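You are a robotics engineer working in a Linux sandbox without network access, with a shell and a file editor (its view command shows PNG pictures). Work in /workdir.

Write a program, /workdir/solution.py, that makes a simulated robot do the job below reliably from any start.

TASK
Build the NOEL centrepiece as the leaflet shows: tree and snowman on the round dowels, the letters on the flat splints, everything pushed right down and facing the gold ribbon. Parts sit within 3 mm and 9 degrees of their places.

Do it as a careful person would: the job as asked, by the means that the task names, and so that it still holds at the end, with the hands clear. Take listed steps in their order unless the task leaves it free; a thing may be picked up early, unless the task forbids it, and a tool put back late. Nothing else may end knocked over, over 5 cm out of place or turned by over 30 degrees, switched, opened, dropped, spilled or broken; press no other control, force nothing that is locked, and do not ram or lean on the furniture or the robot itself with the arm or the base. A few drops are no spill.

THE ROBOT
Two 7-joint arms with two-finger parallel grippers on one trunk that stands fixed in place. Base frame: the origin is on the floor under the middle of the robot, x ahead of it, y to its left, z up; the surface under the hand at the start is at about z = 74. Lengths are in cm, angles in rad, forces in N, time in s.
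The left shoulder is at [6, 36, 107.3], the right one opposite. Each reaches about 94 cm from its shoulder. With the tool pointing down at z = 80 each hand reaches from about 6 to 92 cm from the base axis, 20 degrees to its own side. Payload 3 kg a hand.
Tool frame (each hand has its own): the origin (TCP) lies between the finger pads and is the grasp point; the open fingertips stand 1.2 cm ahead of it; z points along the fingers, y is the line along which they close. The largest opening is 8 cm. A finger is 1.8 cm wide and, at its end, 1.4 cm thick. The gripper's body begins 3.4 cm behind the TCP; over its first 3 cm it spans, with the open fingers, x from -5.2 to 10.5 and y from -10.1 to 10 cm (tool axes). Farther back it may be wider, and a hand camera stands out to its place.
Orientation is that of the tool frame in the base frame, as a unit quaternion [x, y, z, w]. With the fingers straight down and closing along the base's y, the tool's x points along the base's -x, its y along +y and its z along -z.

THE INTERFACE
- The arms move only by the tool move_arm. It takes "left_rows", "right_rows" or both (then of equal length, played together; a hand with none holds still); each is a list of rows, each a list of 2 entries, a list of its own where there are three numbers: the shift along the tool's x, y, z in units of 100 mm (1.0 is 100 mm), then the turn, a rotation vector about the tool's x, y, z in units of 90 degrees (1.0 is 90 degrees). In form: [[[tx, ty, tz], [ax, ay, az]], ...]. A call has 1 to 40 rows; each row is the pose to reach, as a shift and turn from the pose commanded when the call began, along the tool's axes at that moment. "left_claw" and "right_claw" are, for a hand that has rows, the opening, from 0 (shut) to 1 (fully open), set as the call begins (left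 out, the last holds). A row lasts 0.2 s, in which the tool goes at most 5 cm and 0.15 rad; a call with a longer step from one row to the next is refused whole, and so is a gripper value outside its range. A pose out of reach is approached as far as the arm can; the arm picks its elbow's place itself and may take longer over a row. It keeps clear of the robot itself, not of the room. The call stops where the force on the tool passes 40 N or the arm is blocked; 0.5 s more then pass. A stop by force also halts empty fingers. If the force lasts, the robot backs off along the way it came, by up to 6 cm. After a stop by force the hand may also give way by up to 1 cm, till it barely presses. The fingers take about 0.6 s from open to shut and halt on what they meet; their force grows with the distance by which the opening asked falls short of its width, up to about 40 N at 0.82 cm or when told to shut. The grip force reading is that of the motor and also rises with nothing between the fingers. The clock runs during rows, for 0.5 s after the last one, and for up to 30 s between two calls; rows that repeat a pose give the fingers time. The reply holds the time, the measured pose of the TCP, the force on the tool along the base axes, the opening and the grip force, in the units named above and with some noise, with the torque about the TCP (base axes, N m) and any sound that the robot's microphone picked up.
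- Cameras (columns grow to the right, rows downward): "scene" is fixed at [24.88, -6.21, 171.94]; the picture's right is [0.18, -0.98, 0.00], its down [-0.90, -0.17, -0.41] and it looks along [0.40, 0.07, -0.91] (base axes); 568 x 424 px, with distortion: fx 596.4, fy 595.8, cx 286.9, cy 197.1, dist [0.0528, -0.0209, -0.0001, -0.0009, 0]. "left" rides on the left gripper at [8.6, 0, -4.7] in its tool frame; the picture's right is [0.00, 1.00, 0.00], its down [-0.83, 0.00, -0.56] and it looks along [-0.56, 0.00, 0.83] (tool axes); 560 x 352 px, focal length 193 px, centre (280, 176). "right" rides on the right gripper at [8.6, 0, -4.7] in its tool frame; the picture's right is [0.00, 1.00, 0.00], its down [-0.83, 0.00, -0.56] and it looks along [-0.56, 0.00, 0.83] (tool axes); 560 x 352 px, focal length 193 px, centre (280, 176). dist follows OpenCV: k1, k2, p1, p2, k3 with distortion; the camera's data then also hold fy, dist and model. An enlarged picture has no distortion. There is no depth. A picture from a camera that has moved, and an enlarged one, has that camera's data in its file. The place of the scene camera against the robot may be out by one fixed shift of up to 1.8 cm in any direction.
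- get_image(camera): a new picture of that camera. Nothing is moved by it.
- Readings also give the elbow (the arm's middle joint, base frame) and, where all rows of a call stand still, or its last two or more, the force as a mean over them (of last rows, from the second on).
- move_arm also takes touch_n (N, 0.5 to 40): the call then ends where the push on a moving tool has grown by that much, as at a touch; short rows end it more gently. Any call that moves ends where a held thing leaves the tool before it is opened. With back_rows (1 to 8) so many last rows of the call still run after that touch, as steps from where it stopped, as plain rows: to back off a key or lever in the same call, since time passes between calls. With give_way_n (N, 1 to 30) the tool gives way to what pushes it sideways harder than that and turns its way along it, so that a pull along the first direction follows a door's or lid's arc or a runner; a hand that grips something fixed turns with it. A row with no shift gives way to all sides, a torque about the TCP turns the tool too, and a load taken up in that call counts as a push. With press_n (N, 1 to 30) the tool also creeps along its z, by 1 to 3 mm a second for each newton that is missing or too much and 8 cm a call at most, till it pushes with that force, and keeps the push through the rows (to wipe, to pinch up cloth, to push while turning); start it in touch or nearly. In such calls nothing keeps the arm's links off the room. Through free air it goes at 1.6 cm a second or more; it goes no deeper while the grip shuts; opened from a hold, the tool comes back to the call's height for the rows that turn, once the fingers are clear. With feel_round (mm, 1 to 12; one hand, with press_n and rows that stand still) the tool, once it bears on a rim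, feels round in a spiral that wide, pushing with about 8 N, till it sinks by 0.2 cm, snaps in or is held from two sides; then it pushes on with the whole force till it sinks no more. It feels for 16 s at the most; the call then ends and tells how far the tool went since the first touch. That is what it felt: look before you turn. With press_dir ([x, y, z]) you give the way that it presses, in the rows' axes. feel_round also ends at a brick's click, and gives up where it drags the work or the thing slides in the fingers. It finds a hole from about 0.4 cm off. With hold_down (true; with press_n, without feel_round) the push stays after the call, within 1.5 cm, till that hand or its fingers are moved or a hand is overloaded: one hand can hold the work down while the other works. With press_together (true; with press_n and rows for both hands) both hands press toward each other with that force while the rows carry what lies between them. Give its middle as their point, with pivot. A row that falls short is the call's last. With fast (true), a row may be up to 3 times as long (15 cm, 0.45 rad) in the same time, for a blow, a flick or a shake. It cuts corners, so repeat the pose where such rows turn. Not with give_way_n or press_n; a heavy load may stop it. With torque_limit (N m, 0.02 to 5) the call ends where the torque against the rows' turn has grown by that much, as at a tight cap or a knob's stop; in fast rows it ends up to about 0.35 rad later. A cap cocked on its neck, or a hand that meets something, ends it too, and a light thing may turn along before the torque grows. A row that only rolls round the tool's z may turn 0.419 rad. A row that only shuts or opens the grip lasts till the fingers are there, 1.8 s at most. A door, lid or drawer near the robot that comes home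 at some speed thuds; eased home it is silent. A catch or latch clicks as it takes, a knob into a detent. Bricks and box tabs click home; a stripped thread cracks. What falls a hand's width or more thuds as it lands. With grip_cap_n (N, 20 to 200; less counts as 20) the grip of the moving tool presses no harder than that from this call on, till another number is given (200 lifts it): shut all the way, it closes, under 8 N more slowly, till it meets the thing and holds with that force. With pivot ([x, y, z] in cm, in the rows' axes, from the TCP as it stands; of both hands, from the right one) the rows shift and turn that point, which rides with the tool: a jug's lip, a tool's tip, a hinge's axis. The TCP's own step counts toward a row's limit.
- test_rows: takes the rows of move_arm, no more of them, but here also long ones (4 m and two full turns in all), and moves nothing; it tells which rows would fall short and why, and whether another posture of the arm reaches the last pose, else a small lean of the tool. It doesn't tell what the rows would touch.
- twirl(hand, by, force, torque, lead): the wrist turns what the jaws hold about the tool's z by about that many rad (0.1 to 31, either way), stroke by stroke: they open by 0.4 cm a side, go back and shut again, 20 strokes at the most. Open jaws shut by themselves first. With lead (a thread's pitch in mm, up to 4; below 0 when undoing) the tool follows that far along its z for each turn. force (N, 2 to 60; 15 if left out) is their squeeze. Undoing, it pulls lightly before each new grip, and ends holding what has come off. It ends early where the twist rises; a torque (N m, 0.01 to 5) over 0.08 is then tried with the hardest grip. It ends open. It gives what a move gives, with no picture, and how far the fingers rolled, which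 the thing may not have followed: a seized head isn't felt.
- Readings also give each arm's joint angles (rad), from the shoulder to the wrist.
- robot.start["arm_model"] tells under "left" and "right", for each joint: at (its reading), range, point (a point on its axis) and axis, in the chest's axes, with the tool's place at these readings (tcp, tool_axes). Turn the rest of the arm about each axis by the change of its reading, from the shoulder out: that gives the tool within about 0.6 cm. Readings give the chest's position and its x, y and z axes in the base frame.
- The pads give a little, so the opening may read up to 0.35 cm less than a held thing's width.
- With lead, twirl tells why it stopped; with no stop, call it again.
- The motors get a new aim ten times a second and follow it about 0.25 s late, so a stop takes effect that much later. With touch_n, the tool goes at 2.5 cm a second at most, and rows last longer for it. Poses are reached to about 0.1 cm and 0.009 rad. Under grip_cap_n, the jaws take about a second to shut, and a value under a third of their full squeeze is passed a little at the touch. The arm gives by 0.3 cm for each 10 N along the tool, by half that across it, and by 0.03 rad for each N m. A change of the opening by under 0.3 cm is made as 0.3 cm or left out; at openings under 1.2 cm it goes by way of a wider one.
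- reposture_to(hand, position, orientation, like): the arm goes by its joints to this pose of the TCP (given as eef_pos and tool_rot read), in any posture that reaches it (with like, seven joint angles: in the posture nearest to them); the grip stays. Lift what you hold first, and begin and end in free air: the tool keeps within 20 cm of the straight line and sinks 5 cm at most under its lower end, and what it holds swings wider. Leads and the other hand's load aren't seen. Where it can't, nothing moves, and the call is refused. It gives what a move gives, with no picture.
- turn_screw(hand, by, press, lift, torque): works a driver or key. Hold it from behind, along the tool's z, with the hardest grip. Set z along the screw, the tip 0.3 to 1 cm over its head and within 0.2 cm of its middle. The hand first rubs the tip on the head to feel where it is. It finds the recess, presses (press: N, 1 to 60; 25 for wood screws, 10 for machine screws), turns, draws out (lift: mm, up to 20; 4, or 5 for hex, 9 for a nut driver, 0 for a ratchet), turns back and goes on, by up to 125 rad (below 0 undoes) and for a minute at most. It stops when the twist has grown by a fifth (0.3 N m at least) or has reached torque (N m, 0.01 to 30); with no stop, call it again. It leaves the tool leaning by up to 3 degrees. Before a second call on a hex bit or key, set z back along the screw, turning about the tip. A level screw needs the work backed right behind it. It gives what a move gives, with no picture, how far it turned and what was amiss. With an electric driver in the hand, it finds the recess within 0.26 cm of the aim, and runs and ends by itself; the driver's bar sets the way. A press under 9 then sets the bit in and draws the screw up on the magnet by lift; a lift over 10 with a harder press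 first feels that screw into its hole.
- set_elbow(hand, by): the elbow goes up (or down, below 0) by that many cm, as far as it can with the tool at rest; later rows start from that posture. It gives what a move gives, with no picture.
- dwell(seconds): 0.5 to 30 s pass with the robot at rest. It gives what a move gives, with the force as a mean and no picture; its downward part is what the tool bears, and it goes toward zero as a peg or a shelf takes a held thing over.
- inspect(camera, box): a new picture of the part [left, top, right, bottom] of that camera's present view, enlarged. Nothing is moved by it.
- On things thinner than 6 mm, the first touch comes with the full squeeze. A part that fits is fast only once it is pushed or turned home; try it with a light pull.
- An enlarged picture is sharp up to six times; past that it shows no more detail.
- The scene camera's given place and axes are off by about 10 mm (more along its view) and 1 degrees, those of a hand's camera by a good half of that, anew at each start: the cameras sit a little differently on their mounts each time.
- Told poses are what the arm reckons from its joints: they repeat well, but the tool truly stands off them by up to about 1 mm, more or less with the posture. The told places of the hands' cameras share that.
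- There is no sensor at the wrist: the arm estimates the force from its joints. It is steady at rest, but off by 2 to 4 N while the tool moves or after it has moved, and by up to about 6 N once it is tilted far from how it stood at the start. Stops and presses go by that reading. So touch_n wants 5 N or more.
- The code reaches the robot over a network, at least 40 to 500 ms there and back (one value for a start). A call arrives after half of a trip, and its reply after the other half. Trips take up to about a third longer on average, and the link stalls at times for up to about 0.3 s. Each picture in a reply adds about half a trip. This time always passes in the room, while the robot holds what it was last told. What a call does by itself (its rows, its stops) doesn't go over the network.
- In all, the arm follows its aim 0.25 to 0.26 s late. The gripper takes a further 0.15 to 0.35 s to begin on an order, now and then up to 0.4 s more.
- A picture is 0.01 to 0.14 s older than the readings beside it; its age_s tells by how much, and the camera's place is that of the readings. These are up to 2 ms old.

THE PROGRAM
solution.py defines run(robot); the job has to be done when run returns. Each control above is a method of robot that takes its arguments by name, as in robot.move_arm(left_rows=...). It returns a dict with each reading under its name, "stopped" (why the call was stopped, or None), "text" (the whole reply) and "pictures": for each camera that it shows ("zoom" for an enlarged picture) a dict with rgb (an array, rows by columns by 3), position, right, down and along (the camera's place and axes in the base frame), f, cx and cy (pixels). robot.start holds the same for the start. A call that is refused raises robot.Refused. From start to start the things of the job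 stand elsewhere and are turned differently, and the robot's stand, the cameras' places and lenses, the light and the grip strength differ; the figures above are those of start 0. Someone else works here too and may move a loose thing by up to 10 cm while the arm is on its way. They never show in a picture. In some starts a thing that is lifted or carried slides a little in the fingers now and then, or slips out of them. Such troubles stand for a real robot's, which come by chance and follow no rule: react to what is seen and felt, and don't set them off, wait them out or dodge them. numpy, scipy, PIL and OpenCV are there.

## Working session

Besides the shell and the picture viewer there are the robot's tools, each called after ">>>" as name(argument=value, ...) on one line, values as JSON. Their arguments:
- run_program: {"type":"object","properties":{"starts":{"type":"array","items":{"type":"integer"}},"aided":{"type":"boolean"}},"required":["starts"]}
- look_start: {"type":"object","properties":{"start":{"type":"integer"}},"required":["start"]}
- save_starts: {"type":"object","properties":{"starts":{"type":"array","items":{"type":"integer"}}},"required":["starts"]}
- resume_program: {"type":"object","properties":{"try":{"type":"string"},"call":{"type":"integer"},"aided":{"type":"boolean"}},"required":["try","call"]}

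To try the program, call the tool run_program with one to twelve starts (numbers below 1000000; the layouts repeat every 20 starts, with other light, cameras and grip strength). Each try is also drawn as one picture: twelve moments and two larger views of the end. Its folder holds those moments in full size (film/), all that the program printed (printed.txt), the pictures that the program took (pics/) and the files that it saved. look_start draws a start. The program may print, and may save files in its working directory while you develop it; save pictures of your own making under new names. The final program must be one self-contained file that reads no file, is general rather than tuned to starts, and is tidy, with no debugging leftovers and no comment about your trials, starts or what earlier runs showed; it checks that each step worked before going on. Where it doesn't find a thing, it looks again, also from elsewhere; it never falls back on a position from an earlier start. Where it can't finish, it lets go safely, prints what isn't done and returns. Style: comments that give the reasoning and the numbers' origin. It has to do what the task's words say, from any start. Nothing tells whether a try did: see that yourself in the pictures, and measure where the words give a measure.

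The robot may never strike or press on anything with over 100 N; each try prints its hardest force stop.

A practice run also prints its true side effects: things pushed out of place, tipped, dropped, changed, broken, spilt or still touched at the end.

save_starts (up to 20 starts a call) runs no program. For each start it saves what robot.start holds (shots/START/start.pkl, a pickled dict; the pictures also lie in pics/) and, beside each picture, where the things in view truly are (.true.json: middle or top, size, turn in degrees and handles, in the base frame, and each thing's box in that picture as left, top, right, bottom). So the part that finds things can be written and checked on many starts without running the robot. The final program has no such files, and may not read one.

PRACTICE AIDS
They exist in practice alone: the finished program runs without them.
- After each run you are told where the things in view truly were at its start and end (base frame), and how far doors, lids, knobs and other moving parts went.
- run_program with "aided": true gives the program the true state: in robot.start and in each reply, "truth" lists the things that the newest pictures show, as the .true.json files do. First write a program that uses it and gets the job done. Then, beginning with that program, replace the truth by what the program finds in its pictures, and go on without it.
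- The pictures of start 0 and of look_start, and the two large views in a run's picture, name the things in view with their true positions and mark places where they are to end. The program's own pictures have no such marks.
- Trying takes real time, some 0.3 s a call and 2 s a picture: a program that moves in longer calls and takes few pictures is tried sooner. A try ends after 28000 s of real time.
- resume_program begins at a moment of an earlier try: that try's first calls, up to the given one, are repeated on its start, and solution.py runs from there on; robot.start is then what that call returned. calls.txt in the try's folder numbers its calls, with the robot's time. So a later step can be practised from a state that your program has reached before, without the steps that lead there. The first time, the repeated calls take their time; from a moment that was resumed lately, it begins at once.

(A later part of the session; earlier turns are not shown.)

```bash
cd /workdir/dev; sed -n 1,360p src/g_job.py
```

```text
# ---------------------------------------------------------------- the job

BERTH = 1.5  # what the hand and its load keep from all things on their way
HOVER = 6.0  # from here the camera shows a part with its neighbours
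TOUCH_FORCE = 8.0  # twice the error of the force reading
# Hand poses for calibration, over the plinth: x, y to the arm's side, z, yaw to that side, pitch.
# Turns about all axes tell the camera's place on the hand from the plinth's place.
CALIBRATION = ((-8, 9, 17, 0, 0), (0, 5, 17, 1.2, 0), (3, 0, 16, 0, 0.3), (-1, -9, 16, -0.2, 0),
               (-7, 0, 16, 0, -0.35), (0, -5, 17, -1.3, 0), (2, 0, 17, -2.9, 0))
# Where to aim again after a miss, along and across the pads. Along them the camera has to judge
# distance, and errs twice as much. A slot takes its splint from 0.9 mm off, or 2 mm lengthwise.
NUDGES = ((0, 0), (0.1, 0.06), (-0.1, -0.06), (0.1, -0.06), (-0.1, 0.06), (0, 0), (0.2, 0), (-0.2, 0))
MOST_STEPS = 20  # for one part: a ball may take four to be stood up, and roll off again


def viewpoint(target, yaw, back, height, lean=(0, 0, 0)):
    """The tool pose that has the camera so far back from and over a target."""
    tool = tool_pose((0, 0, 0), yaw, lean)
    return shifted(tool, target + turn(EZ * yaw) @ (-back, 0, height) - apply(tool, MOUNT[:3, 3]))


def around(points, margin):
    """The points, each moved out by a margin along every axis."""
    return (np.reshape(points, (-1, 1, 3)) + margin * np.vstack([np.eye(3), -np.eye(3)])).reshape(-1, 3)


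class Job:
    def __init__(self, robot):
        self.arms = []
        self.arms += [Arm(robot, name, self.arms) for name in ("left", "right")]
        self.bench, self.active = None, self.arms[0]

    # ------------------------------------------------------------ getting about

    def route(self, arm, start, goal, load, relief):
        """Up, across as low as is clear, and down."""
        points = hand_points(arm.width, load.grip.width if load else FULL_OPENING)
        if load:
            points = np.vstack([points, apply(load.pose, load.part.shape.skin)])
        path = [start, *arm.between(start, [goal], 1.0, 0.08)]
        height = BERTH + max(p[2, 3] + relief.rise(apply(p, points), BERTH) for p in path)
        return [at_height(p, max(p[2, 3], height)) for p in (start, goal)]

    def over(self, arm, goal):
        """The way from here to a goal, or to as near over it as is clear."""
        return self.route(arm, arm.aim, goal, arm.load, self.bench.relief())

    def park(self, arm):
        """Puts a hand high and out to its side, where the other arm never needs the room. A load stays over the board."""
        home = tool_pose((54, 26 * arm.side, 106) if arm.load else (38, 54 * arm.side, 122))
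        if gap(arm.aim, home)[0] > 2:
            way = self.over(arm, home) if self.bench else (at_height(arm.aim, 108), home)
            arm.attempt(*way if arm.reaches(*way) else [at_height(arm.aim, 112)])
        if arm.twist() > 0.45 or gap(arm.aim, home)[0] > 2:
            arm.untwist(home)
        if gap(arm.aim, home)[0] > 2:
            raise Mishap(f"the {arm.name} arm can't get out of the way")

    def travel(self, arm, goal, **options):
        """Goes the way over to a goal, from a fresh posture if the present one would meet a joint's stop.
        The way is never quite the planned one, so it may use half of the plan's margin to a shut elbow."""
        for _ in ("as it is", "afresh"):
            if arm.reaches(*self.over(arm, goal), least_stretch=21.75):
                return arm.move(*self.over(arm, goal), **options)
            self.park(arm)
        raise Mishap("it is out of reach")

    def call(self, arm):
        """Makes room for an arm."""
        self.active = arm
        for other in self.arms:
            if other is not arm or arm.twist() > 0.75 and not arm.load:
                self.park(other)

    # ------------------------------------------------------------ looking

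    def call_to_look(self, arm):
        """Calls an empty hand and opens it wide in free air: the fingers would hide the middle of its view."""
        self.call(arm)
        if self.bench and arm.width < FULL_OPENING - 0.5:
            arm.move(*self.over(arm, arm.aim))
            arm.move(arm.aim, opening=FULL_OPENING)

    def find_plinth(self):
        for x, y in ((36, 24), (46, 20), (30, 30)):
            for arm in self.arms:
                arm.move(at_height(arm.aim, 112), tool_pose((x, y * arm.side, 112)))
            plinth = guess_plinth([arm.picture() for arm in self.arms])
            if plinth is not None:
                yield plinth

    def calibrate(self, arm, plinth):
        """Finds the camera's mount and white from the plinth's holes. Returns the plinth's pose, or None."""
        self.call(arm)
        views, pixels = [], []
        for x, y, z, yaw, pitch in CALIBRATION:
            goal = tool_pose(plinth[:3, 3] + (x, y * arm.side, z), yaw * arm.side, EY * pitch)
            if arm.reaches(goal):
                arm.move(goal)
                views.append(arm.picture(around(apply(plinth, PLINTH.corners * (1, 1, 0)), 0.5)))
        # The plinth's outline looks the same from both ends; its holes don't.
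        flips = [(p, [match_holes(view, p) for view in views]) for p in (plinth, plinth @ pose(axes=turn(EZ * np.pi)))]
        plinth, matches = max(flips, key=lambda flip: sum(score for _, score in flip[1]))
        pixels = [holes for holes, _ in matches]
        if np.isfinite(pixels).sum() < 2 * 20:
            return None
        mount, plinth, miss = calibrate(views, pixels, plinth)
        if miss > 0.08:
            return None
        arm.mount, arm.gains = mount, white_gains(views, plinth)
        return plinth

    def nearest_arm(self, point):
        return min(self.arms, key=lambda arm: np.linalg.norm(arm.shoulder - point))

    def look_round(self, arm, target, back=14, height=30, turned=0.0, points=None):
        """Views of a place from four sides: wide ones, or enlarged to some points."""
        self.call_to_look(arm)
        views, outward = [], unit(np.cross(EZ, target - arm.shoulder))
        for yaw in (-3.0, -1.55, 0, 1.4):
            # A lean moves the wrist 7 cm from or to the shoulder, and the lens is wide enough for it.
            for lean in (0, 0.35, -0.35):
                goal = viewpoint(target, (yaw + turned) * arm.side, back, height, outward * lean)
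                way = self.over(arm, goal) if self.bench else [at_height(arm.aim, goal[2, 3]), goal]
                if arm.reaches(*way):
                    arm.move(*way)
                    views.append(arm.panorama() if points is None else arm.picture(points))
                    break
        return views

    def prepare(self):
        """Calibrates both cameras on the plinth, and finds everything else with them."""
        for guess in self.find_plinth():
            views, plinths = [], []
            for arm in self.arms:
                plinths.append(self.calibrate(arm, guess))
                if plinths[-1] is None:
                    break
                views += self.look_round(arm, apply(plinths[-1], (4, 0, BOARD_TOP)) + EY * 23 * arm.side)
            else:
                self.bench = Bench(pose(np.mean(plinths, 0)[:3, 3], plinths[0][:3, :3]))
                self.bench.find(views)
                return
        raise Mishap("the plinth was not found")

    def find_missing(self):
        """Looks for what is missing: where it was last, then all over, from new sides each time.
        Returns whether all is found."""
        bench = self.bench
        sides = [apply(bench.frame, (4, y, BOARD_TOP)) for y in (23, -23, 0)]
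        for (turned, back, height), side in itertools.product(((0, 14, 28), (0.5, 10, 22), (-0.5, 16, 34)), (None, *sides)):
            missing = [thing for thing in bench.things if thing.pose is None]
            last = [np.r_[thing.last_place[:2], sides[0][2]] for thing in missing if thing.last_place is not None]
            for target in last[:1] if side is None else [side] * bool(missing):
                bench.find(self.look_round(self.nearest_arm(target), target, back, height, turned))
        return all(thing.pose is not None for thing in bench.things)

    def circle(self, arm, part):
        """Close views of a part from four sides, low enough to show a ball's beads."""
        return self.look_round(arm, part.place(), 11, 13, points=around(apply(part.pose, part.shape.corners), 1.0))

    def study(self, part):
        """Looks at a loose part closely, and searches anew if it isn't as it seemed from afar."""
        bench, place = self.bench, part.place()
        arm = self.nearest_arm(place)
        views = self.circle(arm, part)
        if len(views) < 2:
            return
        placed, score = bench.refined(part, part.pose, views)
        if score > 1.4 * bench.SURE:
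            part.pose = bench.settled(part, placed)
            return
        views = self.look_round(arm, place, 9, 18)
        part.lose()
        bench.find(views)
        if part.pose is None:
            part.mirages.append(place)
            raise Mishap("it is not where it seemed to be")

    def views_of(self, arm, points, tool):
        """Close views of points from both sides of a tool pose, and from more nearly above. The arm
        keeps its posture, so its small errors are the same in these views as in the work that follows."""
        views = []
        for x, y in ((0, 4), (-6, 0), (0, -4)):
            way = self.over(arm, shifted(tool, (tool[:3, :2] @ (x, y)) * (1, 1, 0)))
            if arm.reaches(*way):
                arm.move(*way)
                views.append(arm.picture(points))
        return views

    def in_hand(self, arm, rises=(0,)):
        """The pose of the held part in the tool frame. It may have ridden up by one of the rises,
        or else have sunk by its weight, or have slid or turned between the pads."""
        part, grip, last = arm.load
        if not arm.holds():
            raise Mishap("it is not in the hand")
        view = arm.picture(around(apply(arm.measured @ last, part.shape.corners), 1.0))
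        # The pads give by 1 mm for each 10 N. A rigid part gets the same leeway in its width as
        # foam does, or the blur of its edges would pass for a change of distance.
        squash = min((arm.width + 0.01 * arm.squeeze) / grip.width, 1) if part.foam else 1
        pads = pose(EZ * PAD_MIDDLE)
        turns = [EY * 0, EY * 0.2, EY * -0.2] + [EZ * 0.25, EZ * -0.25] * (part.shape.paint == "white")
        guesses = [shifted(view.tool @ last, EZ * rise) for rise in (*rises, -0.5, -1)]
        if part.shape is not SPLINT:  # that is so thin that it looks the same anywhere along the line of sight
            guesses += [view.tool @ pads @ pose((x, 0, z), turn(turned)) @ inverse(pads) @ last
                        for turned, x, z in itertools.product(turns, (0, 0.6, -0.6), (0, 0.6, -0.6, 1.2, -1.2))]
        held, best, full = last, 0, None
        for count, guess in enumerate(guesses, 1):
            placed, score, seen = self.bench.fit(
                part, guess, [view], spread=(0.15, 0.08, 0.12, 0.02, 0.06, 0.05), axes=view.tool[:3, :3],
                pivot=apply(inverse(last), EZ * PAD_MIDDLE), squash=(squash, 0.04), slack=1e-3)
            full = full or seen
            if full < 2.5 * part.shape.radius:  # its neighbours hide it
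                break
            # A pose that hides the part behind the fingers has few edges to get wrong.
            merit = score * min(1.2 * seen / full, 1) - 0.06 * (count > len(rises))
            if merit > best + 0.01:
                held, best = inverse(view.tool) @ placed, merit
            if count >= len(rises) and best > (0.88 if part.shape.paint in ("red", "wood") else 0.72):
                break
        else:
            if best < 0.3:
                raise Mishap("it can't be made out in the hand")
        distance, angle = gap(held, last)
        if distance > 0.3 or angle > 0.1:
            arm.load = Load(part, grip, held)
        # The squash draws a slot that is off the middle of the grip towards it.
        return pose(held[:3, 3] * (1, squash, 1), held[:3, :3])

    def sight(self, arm, part, hover):
        """Where a part's hole opens, or its peg ends, as this hand sees it."""
        bench, peg = self.bench, part.peg
        mouth = apply(bench.frame, part.seat + EZ * part.depth)
        views = self.views_of(arm, around(mouth, 2.5 if peg else 1.5), hover)
        if peg:
            placed, score, seen = bench.fit(peg, peg.pose, views, spread=(0.3, 0.3, 0.1, 0.03, 0.03, 0.05),
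                                            pivot=EZ * peg.height, slack=0.02)
            if seen > 1 and score < 0.3:
                peg.lose()
                peg.done = False
                raise Mishap(f"{peg.name} is not in its place")
            peg.pose = placed
            return apply(placed, EZ * peg.height)
        seen = [hole_near(view, mouth) for view in views]
        return np.mean([point for point in seen if point is not None] or [mouth], 0)

    def examine(self, part):
        """Looks at a part on its seat from the front. It is done if it sits as it should."""
        bench, guess = self.bench, part.pose
        for arm, yaw in itertools.product(sorted(self.arms, key=lambda arm: arm is not self.active), (0, 0.6, -0.6)):
            self.call_to_look(arm)
            views = self.views_of(arm, around(apply(guess, part.shape.corners), 1.0), viewpoint(part.place(), yaw, 11, 13))
            if len(views) > 1:
                break
        fits = [bench.fit(part, shifted(guess, EZ * z), views, spread=(0.25, 0.25, 0.3, 0.05, 0.05, 0.15), slack=0.02)
                for z in np.arange(0, part.slide + 1.1, 0.5)]
        placed, score, _ = max(fits, key=lambda entry: entry[1])
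        part.done = False
        placed, closer = bench.refined(part, placed, views + (self.circle(arm, part) if part.ball else []))
        if max(score, closer) > 1.2 * bench.SURE:
            part.pose = placed
        else:
            part.lose()
        if part.pose is None or not bench.threaded(part):
            raise Mishap("it is not on its seat")
        faults = bench.faults(part)
        part.done = not faults
        if faults:
            print(f"{part.name}: it is " + " and ".join(faults))

    # ------------------------------------------------------------ handling

    def feasible(self, plans, limit=np.inf):
        """The best of the plans that its arm can follow all the way."""
        tried = []
        for plan in plans:
            arm, part = plan.arm, plan.part
            grasp, release = plan.start @ plan.grip.tool, shifted(plan.goal @ plan.grip.tool, EZ * plan.rise)
            if plan.cost > limit or len(tried) == 15:
                break
            if any(other is arm and gap(grasp, a)[1] + gap(release, b)[1] < 0.2 for other, a, b in tried):
                continue
            tried.append((arm, grasp, release))
            self.call(arm)
            load, hover = Load(part, plan.grip, inverse(plan.grip.tool)), shifted(release, EZ * (part.depth + 4 - plan.rise))
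            if arm.reaches(*self.over(arm, shifted(grasp, EZ * HOVER)), grasp,
                           *self.route(arm, grasp, hover, load, self.bench.relief(part)), release):
                return plan
        return None

    def detour(self, planner, limit):
        """A plan that stands a part elsewhere, from where it can be seated."""
        part = planner.part
        grasps = planner.grasps(part.pose, part.grips + (part.spares if part.fallen() else []))
        for spot in planner.free_spots():
            firsts = filter(None, (planner.plans(grasps, [goal]) for goal in planner.stood_on(spot)))
            legs = [(first, planner.to_seat(first[0].goal)) for first in firsts]
            for first, second in sorted(filter(all, legs), key=lambda leg: leg[0][0].cost + 2 * leg[1][0].cost)[:3]:
                plan = first[0].cost < limit and self.feasible(second, limit) and self.feasible(first, limit)
                if plan:
                    return plan
        return None

    def clearing(self, part, limit):
        """A plan that takes the neighbour away that hinders the fingers most."""
        options = []
        for other in self.bench.loose_near(part, 12):
            planner = Planner(self.bench, self.arms, part, other)
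            cost = next((plan.cost for plan in itertools.chain(planner.to_seat(part.pose), planner.rescues())), np.inf)
            if cost <= limit:
                options.append((cost, np.linalg.norm(other.place() - part.place()), other))
        for _, distance, other in sorted(options, key=lambda option: option[:2]):
            mover = Planner(self.bench, self.arms, other)
            goals = [goal for spot in mover.free_spots(8) if np.linalg.norm(spot - part.place()) > max(distance + 3, 10)
                     for goal in mover.stood_on(spot)]
            plan = self.feasible(mover.plans(mover.grasps(other.pose, other.grips), goals), limit)
            if plan:
                return plan
        return None

    def shifting(self, planner):
        """A plan that lays a part in the open, where more grips have room, as it lies now."""
        part = planner.part
        spots = [spot for spot in planner.free_spots() if np.linalg.norm(spot - part.place()) > 5]
        goals = [part.shape.set_on(spot, axes) for spot in spots for axes in turns_about_z(part.pose[:3, :3], 8)]
        return self.feasible(planner.plans(planner.grasps(part.pose, part.grips + part.spares)[:40], goals, 1.0))

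    def next_step(self, part):
        """The plan that seats a part. Where that is tight or out of reach, one that makes it much easier, or None."""
        planner = Planner(self.bench, self.arms, part)
        # A ball has to stand before it is sure which way up it is, and it won't come off without its dowel.
        if part.ball and part.fallen():
            return self.detour(planner, 100) or self.feasible(planner.rolls())
        plan = self.feasible(planner.to_seat(part.pose))
        if not plan or plan.cost > 3.2 and not part.moved:
            limit = plan.cost - 1.2 if plan else 100
            plan = (self.feasible(planner.relays(), limit) or part.stances and self.detour(planner, limit)
                    or self.clearing(part, limit) or plan or (None if part.moved else self.shifting(planner)))
        return plan

    def approach(self, plan):
        """Brings the open fingers round a part."""
        arm, part, grip, bench = plan.arm, plan.part, plan.grip, self.bench
        part.pose = plan.start
        self.call(arm)
        self.travel(arm, shifted(part.pose @ grip.tool, EZ * HOVER), opening=plan.opening)
        # Someone may have moved things meanwhile: look before going down, and again before closing.
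        wide, views = arm.picture(), [arm.picture(around(apply(part.pose, part.shape.corners), 1.5))]
        there = [bench.refit(other, [wide], False) for other in bench.loose_near(part, 14)]
        if not all([*there, bench.threaded(part) or bench.refit(part, views)]):
            raise Mishap("something has been moved")
        grasp = part.pose @ grip.tool
        # From so near, things are known twice as well as when the grip was chosen.
        if Planner(bench, [arm], part).has_room(grasp, grip, plan.opening, Relief([(part.shape, part.pose)], 0), 0.5):
            arm.move(at_height(grasp, arm.aim[2, 3]), shifted(grasp, EZ * 4))
            if not arm.attempt(grasp, step=0.5, touch_n=TOUCH_FORCE) or arm.measured[2, 3] < grasp[2, 3] + 0.2:
                return
        part.forgo(grip)
        raise Mishap("the fingers have no room")
```

```bash
cd /workdir/dev; sed -n 360,700p src/g_job.py
```

```text
    def take(self, plan):
        """Closes on a part, anew until the grip is steady and central: a ball may dodge the pads."""
        arm, part, grip = plan.arm, plan.part, plan.grip
        shut = grip.shut
        for tries_left in reversed(range(5 if shut else 1)):
            if not self.bench.refit(part, [arm.picture(around(apply(part.pose, part.shape.corners), 0.8))]):
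                raise Mishap("it has moved")
            shift = (part.pose @ grip.tool - arm.measured)[:3, 3] * (1, 1, 0)
            if np.linalg.norm(shift) > 0.08:
                arm.move(shifted(arm.aim, shift), step=0.3)
            # A lying stick is lower than a picture is exact: its grips stop short of it.
            if not part.stances and np.linalg.norm(apply(grip.tool, EZ * PAD_MIDDLE)[:2]) > 0.5:
                arm.attempt(arm.aim @ pose(EZ * 0.8), step=0.04, touch_n=TOUCH_FORCE)
            stood, steady = part.pose, arm.close(shut, grip.width)
            # The jaws centre the part and square it to the pads.
            slid = (inverse(arm.measured) @ stood @ grip.tool)[:3, 3] * (1, 0, 1)
            arm.load = Load(part, grip, pose(slid) @ inverse(grip.tool))
            part.lose()
            held = self.in_hand(arm) if arm.holds() or not tries_left else arm.load.pose
            # Foam yields at 2 to 3 N. Where it holds the fingers off their aim with more, they hunt later on:
            # ask for less. A ball would slide all the sooner for that.
            held_off = arm.width > shut + 0.05 and arm.squeeze > 3.4 and grip.width - shut > 0.4 and not part.ball
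            if not tries_left or steady and not held_off and arm.holds() and abs((held @ grip.tool)[0, 3]) < 0.5:
                return
            if held_off:
                shut = min(shut + 0.15 * (grip.width - grip.shut), grip.width - 0.22)
            arm.claw(plan.opening)
            part.pose, arm.load = shifted(stood, (arm.measured @ held - stood)[:3, 3] * (1, 1, 0)), None

    def pick(self, plan):
        arm = plan.arm
        self.approach(plan)
        if not plan.part.fallen() and plan.part.pose[2, 3] < self.bench.frame[2, 3] - 1:
            plan.part.origin = plan.part.pose
        self.take(plan)
        arm.move(shifted(arm.aim, EZ * 3), step=0.5, touch_n=2 * TOUCH_FORCE)
        arm.move(*self.over(arm, arm.aim))
        self.in_hand(arm)

    def present(self, giver):
        """Holds a part out for the other hand. Returns that hand's plan and where it has to grasp."""
        part, grip, _ = giver.load
        planner, back, refused = Planner(self.bench, self.arms, part), pose(EZ * -STAND_OFF), set()
        for _ in range(5):  # it may slide on the way, and the robot has its own idea of how near its hands may come
            self.park(giver)
            held = self.in_hand(giver)
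            meetings = [(tool, plan) for _, tool, plan in planner.meetings(giver, grip, held) if id(plan.grip) not in refused]
            for tool, plan in meetings[:90:3]:
                grasp = tool @ held @ plan.grip.tool
                if plan.arm.reaches(grasp @ back, grasp) and giver.reaches(*self.over(giver, tool), tool @ back):
                    break
            else:
                break
            giver.move(*self.over(giver, tool))
            seen = self.in_hand(giver)
            if not plan.arm.reaches(grasp @ back, grasp):
                refused.add(id(plan.grip))
            elif gap(seen, held)[0] < 0.25:
                return plan, giver.measured @ seen @ plan.grip.tool
        raise Mishap("the hands can't meet")

    def hand_over(self, giver):
        """Passes the held part to the other hand, in a grip that has it upright. Returns that hand's plan."""
        plan, grasp = self.present(giver)
        taker, part = plan.arm, plan.part
        # The full squeeze would pull foam out of the other hand, and a slight one would lose it. As far as both
        # close the same way, it is narrow from the giver's squash, and springs back more slowly than it falls.
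        shut = min(plan.grip.shut or np.inf, plan.grip.width - 0.5) if part.foam else 0
        squash = 1 - (giver.width - 0.1) / giver.load.grip.width
        try:
            taker.move(grasp @ pose(EZ * -STAND_OFF), grasp @ pose(EZ * -4), opening=plan.opening)
            taker.move(grasp, step=0.5, touch_n=TOUCH_FORCE)
            taker.close(shut * (1 - squash * (giver.measured[:3, 1] @ grasp[:3, 1]) ** 2), plan.grip.width)
            if not taker.holds():
                raise Mishap("the other hand missed it")
        except Mishap:
            taker.claw(plan.opening)
            self.withdraw(taker)
            raise
        giver.claw(giver.load.grip.width + 2 * LET_GO)
        giver.load, taker.load = None, Load(part, plan.grip, inverse(plan.grip.tool))
        self.withdraw(giver)
        if part.foam and not plan.grip.shut:
            taker.close(0, plan.grip.width)
        self.call(taker)
        self.park(taker)
        self.in_hand(taker)
        return plan

    def withdraw(self, arm):
        """Takes an empty hand back along its fingers, and out of the way."""
        arm.attempt(arm.aim @ pose(EZ * -3), step=0.8)
        arm.attempt(arm.aim @ pose(EZ * (3 - STAND_OFF)))
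        self.park(arm)

    def let_go(self, arm, placed):
        part, grip, _ = arm.load
        arm.claw(grip.width + 2 * LET_GO)
        part.pose, arm.load = placed, None
        arm.move(shifted(arm.aim, EZ * 3), step=0.8)

    def line_up(self, arm, entry):
        """Brings the held part just over an entry. Returns the aim for the tool, in the part's frame.
        The arm stops up to 1 mm off its aim, but by much the same all the way down: that is allowed for."""
        allowance = np.zeros(3)
        for height in (1.2, 0.65, 0.3):
            held = self.in_hand(arm) if height > 0.5 else held
            target = shifted(entry, EZ * height)
            arm.move(shifted(target, allowance) @ inverse(held), step=1.5, touch_n=TOUCH_FORCE)
            allowance += (target - arm.measured @ held)[:3, 3] * (1, 1, 0)
        return inverse(entry) @ shifted(entry, allowance) @ inverse(held)

    def sink(self, arm, goal, tool, way, least):
        """Pushes the held part down its last way to a pose. Returns whether it went at least so far. On a rim
        it rides up in the fingers before the arm feels it, so the picture decides."""
        arm.attempt(at_height(goal @ tool, arm.aim[2, 3]), goal @ tool, step=0.12, touch_n=1.25 * TOUCH_FORCE)
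        placed = arm.measured @ self.in_hand(arm, (0, way / 2, way))
        x, y, z = (placed - goal)[:3, 3]
        return z < way - least and tilt_of(placed) < 0.2 and (np.hypot(x, y) < 0.3 or not arm.load.part.peg)

    def insert(self, plan):
        arm, part, grip, seat = plan.arm, plan.part, plan.grip, plan.goal
        planner, on_dowel = Planner(self.bench, [arm], part), part.peg and part.peg.shape is DOWEL
        for _ in NUDGES:
            hover = shifted(seat @ inverse(arm.load.pose), EZ * (part.depth + 4))
            along, across = NUDGES[part.aims % len(NUDGES)]
            nudge = along * np.cross(EZ, hover[:3, 1]) + across * hover[:3, 1]
            entry = pose(self.sight(arm, part, hover) + nudge * (1, 1, 0), seat[:3, :3])
            self.travel(arm, hover)
            tool = self.line_up(arm, entry)
            # A loose dowel is drawn upright by what goes onto it; a splint stays as it was seen.
            end = seat if on_dowel else at_height(entry, seat[2, 3])
            rise = planner.release(arm, end @ tool, grip, part.slide)[1]
            if rise > part.slide + 0.3:
                raise Mishap("it has slid too far in the fingers")
            part.aims += 1
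            if self.sink(arm, shifted(entry, -EZ * 0.55), tool, 0.55, 0.2):
                # Squashed foam has a narrow hole, and would jam on the peg and ride up in a light grip.
                if grip.shut and arm.width < grip.width - 0.45:
                    arm.claw(grip.width - 0.3)
                # Where the hand has room, go 1 mm past the seat: the arm's give makes that 3 N.
                last = shifted(end, EZ * (min(rise, part.slide) or -0.1))
                arm.attempt(last @ tool, step=0.25, touch_n=1.5 * TOUCH_FORCE)
                # What is not well in its hole would topple. What pinches its peg drops on as it springs back,
                # and must not be lifted off a dowel: that would come along.
                if on_dowel or self.sink(arm, last, tool, part.depth if part.peg else 1.0, 0.35):
                    return self.let_go(arm, end)
            arm.move(at_height(arm.aim, hover[2, 3]), step=1.0)
            self.in_hand(arm)
        raise Mishap("it won't go on")

    def adjust(self, plan):
        """Turns a part that is on its peg and pushes it down, in a grip too loose to narrow its hole."""
        arm, part, grip = plan.arm, plan.part, plan.grip
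        self.approach(plan)
        arm.close(grip.width - 0.35 if part.foam else 0, grip.width)
        arm.load = Load(part, grip, inverse(arm.measured) @ part.pose)
        goal = shifted(plan.goal, EZ * (plan.rise or -0.1) + (part.pose - plan.goal)[:3, 3] * (1, 1, 0)) @ inverse(arm.load.pose)
        # Turned on what lies under it, it would take that along.
        lifted = shifted(arm.aim, EZ * 0.15)
        arm.attempt(lifted, at_height(goal, lifted[2, 3]), goal, step=0.25, touch_n=1.5 * TOUCH_FORCE)
        self.let_go(arm, plan.goal)

    def put_right(self, part):
        """Adjusts a part, without lifting off what may sit on it. If there is no way,
        it stays where it is good enough; else it may have been misjudged."""
        plan = next(filter(None, map(self.feasible, Planner(self.bench, self.arms, part).strokes())), None)
        part.adjustments += 1
        if not plan or part.adjustments > 5:
            part.most_turn = MOST_TURN
        if not self.bench.faults(part):
            part.done = True
        elif plan:
            self.adjust(plan)
        else:
            part.lose()

    def set_down(self, plan):
        arm, goal = plan.arm, shifted(plan.goal, EZ * plan.rise)
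        for _ in ("across", "down"):
            self.travel(arm, goal @ inverse(arm.load.pose))
        tool = goal @ inverse(self.in_hand(arm))
        arm.move(at_height(tool, arm.aim[2, 3]), shifted(tool, EZ * 0.8), step=1.5, touch_n=TOUCH_FORCE)
        arm.attempt(tool, step=0.15, touch_n=TOUCH_FORCE)
        self.let_go(arm, plan.goal)
        plan.part.moved = True

    def drag(self, part):
        """Slides a part into the open. Returns whether there was a way. Foam clings to the ground as much
        as to the fingers, so it has to be pushed; the rest goes under the fingertips."""
        planner, pushed = Planner(self.bench, self.arms, part), part.foam
        for arm, tool, shift in itertools.islice(planner.pushes() if pushed else planner.drags(), 0, 100, 5):
            self.call(arm)
            way = self.over(arm, shifted(tool, EZ * HOVER))
            if arm.reaches(*way, tool, shifted(tool, shift)):
                arm.move(*way, opening=0)
                views = [arm.picture(around(apply(part.pose, part.shape.corners), 1.5))]
                seen = inverse(part.pose) @ tool
                if not self.bench.refit(part, views):
                    raise Mishap("it has moved")
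                tool = pose((part.pose @ seen)[:3, 3], tool[:3, :3])
                arm.move(at_height(tool, arm.aim[2, 3]), shifted(tool, EZ * 0.6), step=1.0, touch_n=TOUCH_FORCE)
                if pushed:
                    arm.attempt(tool, shifted(tool, shift), step=0.2, touch_n=TOUCH_FORCE)
                else:
                    arm.attempt(shifted(tool, EZ * -0.3), step=0.06, touch_n=TOUCH_FORCE)
                    arm.attempt(arm.aim, arm.aim, shifted(arm.aim, shift), step=0.2, press_n=TOUCH_FORCE)
                part.drags.append((part.place(), unit(shift)))
                part.lose()
                part.moved = False
                arm.move(shifted(arm.aim, EZ * 3), step=0.5)
                return True
        return False

    def put_away(self, arm):
        """Puts the held part back where it stood, or stands it on a free spot, or else lays it there."""
        part, grip, held = arm.load
        planner = Planner(self.bench, [arm], part)
        spots = planner.free_spots()
        goals = [(0, part.origin, 0)] if part.origin is not None else []
        goals += [(0.5, goal, 0) for spot in spots for goal in planner.stood_on(spot) if part.stances]
        goals += [(9, part.shape.set_on(spot, axes), 1.5) for spot in spots for axes in turns_about_z(DOWN @ held[:3, :3], 8)]
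        releases = [(cost, goal, *planner.release(arm, goal @ inverse(held), grip, fall)) for cost, goal, fall in goals]
        self.call(arm)
        for plan in by_cost(Plan(cost + more, arm, part, grip, 0, None, goal, rise) for cost, goal, more, rise in releases):
            tool = shifted(plan.goal, EZ * plan.rise) @ inverse(held)
            if arm.reaches(*self.over(arm, tool), tool):
                return self.set_down(plan)
        raise Mishap("there is no place to put it")

    @staticmethod
    def give_up_load(arm):
        arm.load.part.last_place = arm.measured[:3, 3]
        arm.claw(arm.load.grip.width + 2 * LET_GO)
        arm.load = None

    def recover(self):
        """After a mishap: lifts the hands clear and frees them."""
        for arm in self.arms:
            for again in (False, True):
                if arm.load and not arm.holds():
                    self.give_up_load(arm)
                with contextlib.suppress(Mishap):
                    arm.attempt(*self.over(arm, arm.aim))
                    if again and (arm.load or arm.twist() > 0.45):
                        self.park(arm)
                    if arm.load:
                        self.put_away(arm)
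            if arm.load:
                self.give_up_load(arm)

    # ------------------------------------------------------------ the whole

    def carry_out(self, plan):
        self.pick(plan)
        if plan.goal is plan.start:
            plan = self.hand_over(plan.arm)
            if plan.part.foam:  # a squash that suits a hand-over is too deep for its hole
                return self.put_away(plan.arm)
        if gap(plan.goal, self.bench.seat(plan.part))[0] < 0.01:
            self.insert(plan)
        else:
            self.set_down(plan)

    def step(self, part):
        """Does the next thing for a part, as it stands now. The next step checks that."""
        bench = self.bench
        if not bench.threaded(part) and (part.ball or part.steps > 1):
            self.study(part)
        if bench.threaded(part):
            self.examine(part)
        if part.done:
            return
        if bench.threaded(part):
            return self.put_right(part)
        plan = self.next_step(part)
        if not plan:
            plan = self.clearing(part, np.inf)  # more than one neighbour may have to go
            if part.fallen() and not (plan and part.vain_ways()) and self.drag(part):
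                return
        if not plan:
            raise Mishap("there is no room for a grip")
        try:
            self.carry_out(plan)
        except Mishap:
            plan.part.doubt(plan.grip)
            raise

    @contextlib.contextmanager
    def working_on(self, part):
        try:
            yield
        except Mishap as mishap:
            print(f"{part.name}: {mishap}")
            self.recover()

    def build(self, parts):
        """Works on the first part that isn't done, until all are. Returns whether they are."""
        while part := next((part for part in parts if not part.done), None):
            part.steps += 1
            with self.working_on(part):
                if part.steps > MOST_STEPS or not self.find_missing():
                    return False
                self.step(part)
        return True

    def finish(self, parts):
        """Builds parts, until a look at all of them finds nothing amiss. Returns whether it came to that.
        They sit loosely, so a push on the plinth may shake them, and turning a ball turns the one on it."""
        for _ in range(5):
            if not self.build(parts):
                return False
            for part in (part for part in reversed(parts) if part.peg):  # each may hide those under it
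                part.done, part.most_turn, part.steps = False, MOST_TURN, 0
                with self.working_on(part):
                    self.examine(part)
            if all(part.done for part in parts):
                return True
        return False

    def work(self):
        try:
            self.prepare()
            # The snowman is easier to put right before the letters stand in front of it.
            if self.finish([part for part in self.bench.parts if part.shape.paint != "red"]):
                self.finish(self.bench.parts)
            for arm in self.arms:
                self.park(arm)
        except Mishap as mishap:
            print(f"Stopped: {mishap}")
        undone = [part.name for part in self.bench.parts if not part.done] if self.bench else ["all"]
        print("Not done: " + ", ".join(undone) if undone else "The centrepiece is built.")


def run(robot):
    Job(robot).work()
```

```bash
cd /workdir/dev; cat src/f_plan.py; cat stat_drop.py stat_let.py lg.sh
```

```text
# ---------------------------------------------------------------- choosing a grip

# Start and goal are the part's poses. The hand opens to `opening`, and lets go `rise` over the goal.
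# A plan whose goal is its start only takes the part up, to pass it to the other hand.
Plan = namedtuple("Plan", "cost arm part grip opening start goal rise")
TOUCH, GAP = 0.25, 0.18  # the hand keeps at least this far from things: sideways, and over them
LET_GO = 0.3  # how far each finger opens past a part to let it go
STAND_OFF = 18  # a hand that has drawn back so far is clear of the other one, however that is turned
MEETING = (54, 0, 105)  # between the shoulders, and half a palm's length over the finished tree


def crowding(relief, points):
    """A cost for coming close to things."""
    return sum(cost for berth, cost in ((0.5, 1.0), (0.75, 0.4), (1.25, 0.2)) if relief.rise(points, berth) > 0)


def trail(points, step):
    """Points of a hand, with where they are as it comes or leaves along its fingers."""
    return np.vstack([points - EZ * step * k for k in range(3)])


def by_cost(plans):
    return sorted((plan for plan in plans if plan.cost < np.inf), key=lambda plan: plan.cost)


class Planner:
    """Weighs the ways to take one part from one pose to another."""

    def __init__(self, bench, arms, part, *without):
        self.bench, self.arms, self.part = bench, arms, part
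        self.around = bench.relief(part, *without)
        self.hands, self.releases, self.seatings = {}, {}, {}

    def hand(self, tool, *openings):
        if openings not in self.hands:
            self.hands[openings] = hand_points(*openings)
        return apply(tool, self.hands[openings])

    def has_room(self, tool, grip, opening, itself, margin=1.0):
        """Whether the hand can get round the part and close, with a share of its usual margins."""
        points, closed = self.hand(tool, opening), self.hand(tool, grip.width)
        return max(self.around.rise(points, margin * TOUCH), self.around.rise(closed, 0), itself.rise(points, 0)) < -margin * GAP

    def grasps(self, start, grips):
        """A plan to take the part up from a pose, for each arm and each of the grips that has room."""
        itself, found = Relief([(self.part.shape, start)], 0), []
        for grip in grips:
            tool, options = start @ grip.tool, []
            for room, cost in ((0.7, 0), (0.4, 0.5)) if -tool[2, 2] > np.cos(STEEPEST) else ():
                opening = min(grip.width + 2 * room, FULL_OPENING)
                if self.has_room(tool, grip, opening, itself):
                    options.append((grip.cost + cost + crowding(self.around, self.hand(tool, opening)), opening))
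            if options:
                cost, opening = min(options)
                found += [Plan(cost + arm.strain(tool), arm, self.part, grip, opening, start, start, 0) for arm in self.arms]
        return by_cost(found)

    def release(self, arm, tool, grip, slide):
        """The cost of letting go with the tool at a pose, and how far it has to stay above that."""
        key = (np.round(tool, 2) + 0.0).tobytes(), grip.width, slide
        if key not in self.releases:
            points = self.hand(tool, grip.width + 2 * LET_GO)
            rise = max(self.around.rise(points, TOUCH) + GAP, self.around.rise(self.hand(tool, grip.width), 0) + GAP, 0)
            cost = 0.1 * rise + crowding(self.around, points + EZ * (rise + GAP)) if rise <= slide else np.inf
            self.releases[key] = {other: (cost + other.strain(shifted(tool, EZ * rise)), rise) for other in self.arms}
        return self.releases[key][arm]

    def plans(self, grasps, goals, slide=0.0):
        """The ways from any of the grasps to any of the goals, the best first."""
        found = []
        for plan, goal in itertools.product(grasps, goals):
            if -(goal @ plan.grip.tool)[2, 2] > np.cos(STEEPEST):
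                cost, rise = self.release(plan.arm, goal @ plan.grip.tool, plan.grip, slide)
                found.append(plan._replace(cost=plan.cost + cost, goal=goal, rise=rise))
        return by_cost(found)

    def seating(self, grasps):
        return self.plans(grasps, self.part.turns(self.bench.seat(self.part)), self.part.slide)

    def to_seat(self, start):
        return self.seating(self.grasps(start, self.part.grips))

    def strokes(self):
        """Lists of plans that turn the part on its peg towards its seat, with room all the way round:
        first those that get there, then those that get less and less far."""
        part = self.part
        seat = min(part.turns(self.bench.seat(part)), key=lambda p: gap(p, part.pose)[1])
        off, slide = wrap(yaw_of(part.pose) - yaw_of(seat)), min(part.slide, (part.pose - seat)[2, 3] + 0.4)
        stages = [self.grasps(part.pose, part.grips)]
        for left in np.linspace(off, 0, int(abs(off) / 0.2) + 2)[1:]:
            stages.append(self.plans(stages[-1], [seat @ pose(axes=turn(EZ * left))], max(slide, 0)))
        return stages[:0:-1]

    def free_spots(self, count=4):
        """Points on the board with the most room round them, near ones first, 5 cm apart or more."""
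        bench = self.bench
        cells = apply(bench.frame, np.mgrid[-8:15:1.0, -34:35:1.0, BOARD_TOP:0:9].reshape(3, -1).T)
        vacant = np.uint8(self.around.grown[0] < cells[0, 2] + 0.1)
        room = cv2.distanceTransform(vacant, cv2.DIST_L2, 5)[tuple(self.around.cells(cells).T)] * Relief.CELL
        merit = np.minimum(room, 7) - 0.1 * np.linalg.norm(cells - self.part.place(), axis=1)
        spots = []
        for k in np.argsort(-merit):
            if room[k] > 4 and len(spots) < count and all(np.linalg.norm(cells[k] - spot) >= 5 for spot in spots):
                spots.append(cells[k])
        return spots

    def stood_on(self, spot):
        """The part standing on a spot, in eight turns."""
        return [self.part.shape.set_on(spot, axes) for axes in turns_about_z(np.eye(3), 8)]

    def tipping(self, down):
        """How far a ball with this direction down has yet to be tipped. A level nose
        is where a pad would have to be for that, which takes an extra step."""
        return np.arccos(np.clip(-down[2], -1, 1)) + 0.9 * (self.part.shape is HEAD and abs(down[0]) < 0.4 * abs(down[1]))

    def tips(self, start, gain, spots):
        """Plans that lay a ball on its foot or on a facet, nearer upright by the gain at least, the best first."""
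        part, found = self.part, []
        # Pointing down by over 35 degrees, the nose would prop it up.
        downs = [down for down in (-EZ, *FACETS) if self.tipping(down) < self.tipping(-start[2, :3]) - gain
                 and not (part.shape is HEAD and down[0] < -0.6)]
        for grasp in self.grasps(start, [grip for grip in part.spares if abs(start[2] @ grip.tool[:, 1]) < 0.3]):
            for down in (down for down in downs if abs(down @ grasp.grip.tool[:3, 1]) < 0.15):
                goals = [shifted(part.shape.set_on(spot, axes), EZ * -0.1 * (down[2] > -1))  # a facet lies inside the sphere
                         for spot in spots for axes in turns_about_z(turn(swing(down, -EZ)), 8)]
                found += [plan._replace(cost=plan.cost + 8 * self.tipping(down)) for plan in self.plans([grasp], goals)]
        return by_cost(found)

    def rolls(self):
        """Plans that lay a fallen ball in the open so that it can be tipped further there: the hand manages
        about 70 degrees at a time. Only to get it into the open in the first place may it lose by that."""
        spots, leads_on = self.free_spots(), {}
        for plan in self.tips(self.part.pose, -0.2 if self.part.moved else -np.inf, spots):
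            key = plan.goal.tobytes()
            if key not in leads_on:
                leads_on[key] = tilt_of(plan.goal) < 0.1 or bool(self.tips(plan.goal, 0.2, spots[:2]))
            if leads_on[key]:
                yield plan

    def rescues(self):
        """Plans for the first step with a fallen part that can't be stood up at once."""
        return self.rolls() if self.part.ball and self.part.fallen() else self.relays()

    # ------------------------------------------------------------ where no grip has room

    def ways_out(self):
        """(cost, shift) for the straight ways on which the part can slide, those that end in the open first."""
        points, found = apply(self.part.pose, self.part.shape.skin), []
        ground = points[:, 2].min()
        for way in (way for way in lathe([(1, 0)], 16) if all(way @ vain < 0.6 for vain in self.part.vain_ways())):
            for length in range(1, 7):
                moved = points + way * length
                # The table may end a few cm past the board.
                here, there = (self.bench.off_board(p.mean(0)) for p in (points, moved))
                if self.around.rise(moved, 0) > 0.3 or there > max(here, 2.5):
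                    break
                tight = sum(self.around.heights(moved, berth).max() > ground + 0.4 for berth in (1, 2, 3))
                falls = self.around.heights(moved).min() < ground - 0.4
                found.append((tight + 1.5 * falls + 0.1 * abs(length - 3), way * length))
        return sorted(found, key=lambda entry: entry[0])

    def touches(self):
        """(cost, arm, tool pose) for the ways to set the shut fingertips on the part, over its weight if they can."""
        itself, found = Relief([(self.part.shape, self.part.pose)], 0), []
        weight = apply(self.part.pose, self.part.shape.skin.mean(0))
        sole = np.mgrid[-0.6:0.7:0.2, -1.2:1.3:0.2, 1.2:2].reshape(3, -1).T  # the fingers' ends, less a rim of 3 mm
        for shift, yaw, lean in itertools.product(np.mgrid[-1.2:1.3:0.6, -1.2:1.3:0.6, :1].reshape(3, -1).T, ALL_ROUND[::2],
                                                  (0 * EX, *lathe([(0.3, 0)], 4))):
            tool = tool_pose(weight + shift, yaw, lean)
            tool = shifted(tool, EZ * itself.rise(self.hand(tool, 0), 0))
            points = apply(tool, sole)
            bearing = points[points[:, 2] - itself.heights(points) < 0.15]
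            if len(bearing) and self.around.rise(self.hand(tool, 0), TOUCH) < 0:
                cost = np.linalg.norm((bearing.mean(0) - weight)[:2]) + 2 / len(bearing) + crowding(self.around, self.hand(tool, 0) + EZ * GAP)
                found += [(cost + arm.strain(tool), arm, tool) for arm in self.arms]
        return sorted((entry for entry in found if entry[0] < np.inf), key=lambda entry: entry[0])

    def sweeps(self, tool, shift):
        """Whether the shut hand has room all along a shift."""
        return all(self.around.rise(self.hand(tool, 0) + share * shift, TOUCH) < 0 for share in np.linspace(0, 1, 5))

    def drags(self):
        """(arm, tool pose, shift) for the ways to drag the part under the fingertips, the best first."""
        pairs = itertools.product(self.ways_out(), self.touches()[:40])
        for (_, shift), (_, arm, tool) in sorted(pairs, key=lambda pair: pair[0][0] + pair[1][0]):
            if self.sweeps(tool, shift):
                yield arm, tool, shift

    def pushes(self):
        """The same for the ways to push it from behind, in line with its weight and 5 mm over its ground."""
        itself, points = Relief([(self.part.shape, self.part.pose)], 0), apply(self.part.pose, self.part.shape.skin)
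        tools = [tool_pose(points.mean(0), yaw, lean) for lean in (0 * EX, *lathe([(0.4, 0)], 4)) for yaw in ALL_ROUND[::3]]
        tools = [shifted(tool, EZ * (points[:, 2].min() + 0.5 - self.hand(tool, 0)[:, 2].min())) for tool in tools]
        for (_, shift), tool in itertools.product(self.ways_out(), tools):
            starts = (shifted(tool, -back * unit(shift)) for back in np.arange(2, 7, 0.25))
            start = next((start for start in starts if itself.rise(self.hand(start, 0), TOUCH) < 0), None)
            if start is not None and self.sweeps(start, shift + 2 * TOUCH * unit(shift)):
                yield min(self.arms, key=lambda arm: arm.strain(start)), start, shift + 2 * TOUCH * unit(shift)

    # ------------------------------------------------------------ from hand to hand

    def takers(self, giver, grip, held, margin):
        """Plans by which the other hand can take the part out of a grip and seat it, the best first."""
        part, taker = self.part, next(arm for arm in self.arms if arm is not giver)
        if taker not in self.seatings:
            plans = self.seating([Plan(g.cost, taker, part, g, g.width + 1.2, None, None, 0) for g in part.grips])
            self.seatings[taker] = by_cost({id(plan.grip): plan for plan in reversed(plans)}.values())
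        fingers = KDTree(trail(finger_points(grip.shut or grip.width, grip.width + 2 * LET_GO), 1.5))
        body = KDTree(trail(HAND_SKIN, 3))
        for plan in self.seatings[taker]:
            tool = held @ plan.grip.tool
            if tool[2, 2] < 0.2:  # the hands come from sides that are about a right angle apart, or more
                tips = apply(tool, trail(finger_points(plan.opening, plan.grip.shut or plan.grip.width), 1.5))
                # Each tool stands 1 mm off its reading, and 0.01 rad, which tells at the palms' ends.
                if not any(np.isfinite(tree.query(points, distance_upper_bound=berth + margin)[0]).any() for tree, points, berth in (
                        (fingers, tips, 0.25), (body, tips, 0.5), (fingers, apply(tool, HAND_SKIN), 0.5),
                        (body, apply(tool, trail(HAND_SKIN, 3)), 0.6))):
                    if part.shape.distance(apply(plan.grip.tool, trail(hand_points(plan.opening), 1.5))).min() > 0.15:
                        yield plan

    def meetings(self, giver, grip, held, margin=0.0):
        """(cost, the giver's tool pose, the taker's plan) for the ways to meet, the easiest first.
        Each hand points towards the other, so that the arms don't cross."""
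        found = []
        for plan in itertools.islice(self.takers(giver, grip, held, margin), 8):
            for lean, bearing, yaw in itertools.product(np.arange(0.3, 1.6, 0.21), (0, 0.4), ALL_ROUND):
                mine = tool_pose(MEETING, yaw, turn(EZ * bearing * giver.side) @ EX * -lean * giver.side)
                theirs = mine @ held @ plan.grip.tool
                if theirs[1, 2] * giver.side > 0.25 and theirs[0, 2] > -0.2:
                    strain = sum(arm.strain(tool @ pose(EZ * -back), 1.6, 0.9)
                                 for arm, tool in ((giver, mine), (plan.arm, theirs)) for back in (0, STAND_OFF))
                    found.append((plan.cost + 0.15 * strain, mine, plan))
        return sorted((entry for entry in found if entry[0] < np.inf), key=lambda entry: entry[0])

    def relays(self):
        """Plans to take a fallen part up so that the other hand can get at it, the best first."""
        part = self.part
        starts = [part.pose] if part.stances else [part.pose, part.end_for_end(part.pose)]
        plans = by_cost(plan for start in starts if part.fallen() for plan in self.grasps(start, part.spares))
        for margin, plan in itertools.product((0.3, 0), plans[:60]):  # the part may shift as the jaws close
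            if self.meetings(plan.arm, plan.grip, inverse(plan.grip.tool), margin):
                yield plan
import sys,re,glob,numpy as np
n_tries=0;picks=0
for f in sorted(glob.glob('/workdir/runs/*/log.txt')):
    n=int(f.split('/')[-2][:3])
    if n<int(sys.argv[1]): continue
    L=open(f).read().split('\n'); 
    try: out=open(f.replace('log.txt','printed.txt')).read()
    except Exception: continue
    if not any('BUILD 0 ' in l for l in L): continue
    n_tries+=1; picks+=sum('PICK' in l for l in L)
    for i,l in enumerate(L):
        if 'MISHAP step' in l and ('left the tool' in l or 'not in the hand' in l):
            p=[x for x in L[:i] if 'PICK' in x][-1]; st=[x for x in L[max(0,i-8):i] if 'left the tool [' in x]
            fd=[x for x in L[i:i+12] if 'find:' in x or 'PUT AWAY' in x]
            print(f.split('/')[-2],re.search(r'PICK (.*?) (left|right)',p)[1],'w',re.search(r' w (\S+)',p)[1],re.search(r'tool \[.*?\] (\[.*?\])',st[-1])[1] if st else '', '->',re.sub(r'.*found|cpu.*','',fd[0])[:60] if fd else '','BUILT' if 'is built' in out else 'FAIL')
print(n_tries,picks)
import glob,re,sys
rows=[]
for f in sorted(glob.glob('/workdir/runs/04[89]_start*/log.txt')+glob.glob('/workdir/runs/05*_start*/log.txt')):
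    cur=None
    for l in open(f):
        m=re.search(r"PICK the ([NOEL]) (\w+) cost (\S+) w (\S+) open \S+ at \[(.*?)\] from \[(.*?)\] yaw (\S+) to \[(.*?)\] yaw (\S+) lean \[(.*?)\]",l)
        if m:
            at=[float(x) for x in m[5].split()]; ln=[float(x) for x in m[10].split()]
            cur=dict(run=f.split('/')[-2],L=m[1],w=float(m[4]),at=at,lean=round((ln[0]**2+ln[1]**2)**.5),h=[],end='?',closes=0); rows.append(cur); continue
        if 'PICK' in l: cur=None
        if cur is None: continue
        if 'close' in l: cur['closes']+=1; cur['h']=[]
        m=re.search(r"hand w (\S+) N (\S+)(?: rel \[(.*?)\])?",l)
        if m: cur['h'].append((float(m[1]),float(m[2]),float(m[3].split()[2]) if m[3] else None))
        if 'MISHAP' in l: cur['end']=l.split('MISHAP')[1].strip()[:34]; cur=None
        elif 'let go' in l: cur['end']='ok'; cur=None
        elif 'PRESENT' in l or 'DROPPED' in l: cur['end']='x'; cur=None
from collections import Counter
for L in 'NOEL':
    R=[r for r in rows if r['L']==L and r['at'][2]>5 and r['h']]
    print(L,Counter(r['end'] for r in R))
    for r in R:
        if L in sys.argv[1] : print('  ',r['run'],r['w'],r['at'],r['lean'],r['closes'],' '.join('%.2f/%.1f/%s'%h for h in r['h'][:4]),r['end'])
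#!/bin/bash
# compact log view: lg.sh RUN from to
grep -v "   test" /workdir/runs/$1/log.txt | awk -v a=${2:-0} -v b=${3:-99999} '$1>=a && $1<=b {$2=""; print}' | grep -v "refit.*True" | sed 's/ seen [0-9]* / /; s/ F \[.*//; s/ q \[.*//; s/ \+/ /g; s/\[ /[/g' | cut -c1-180
```

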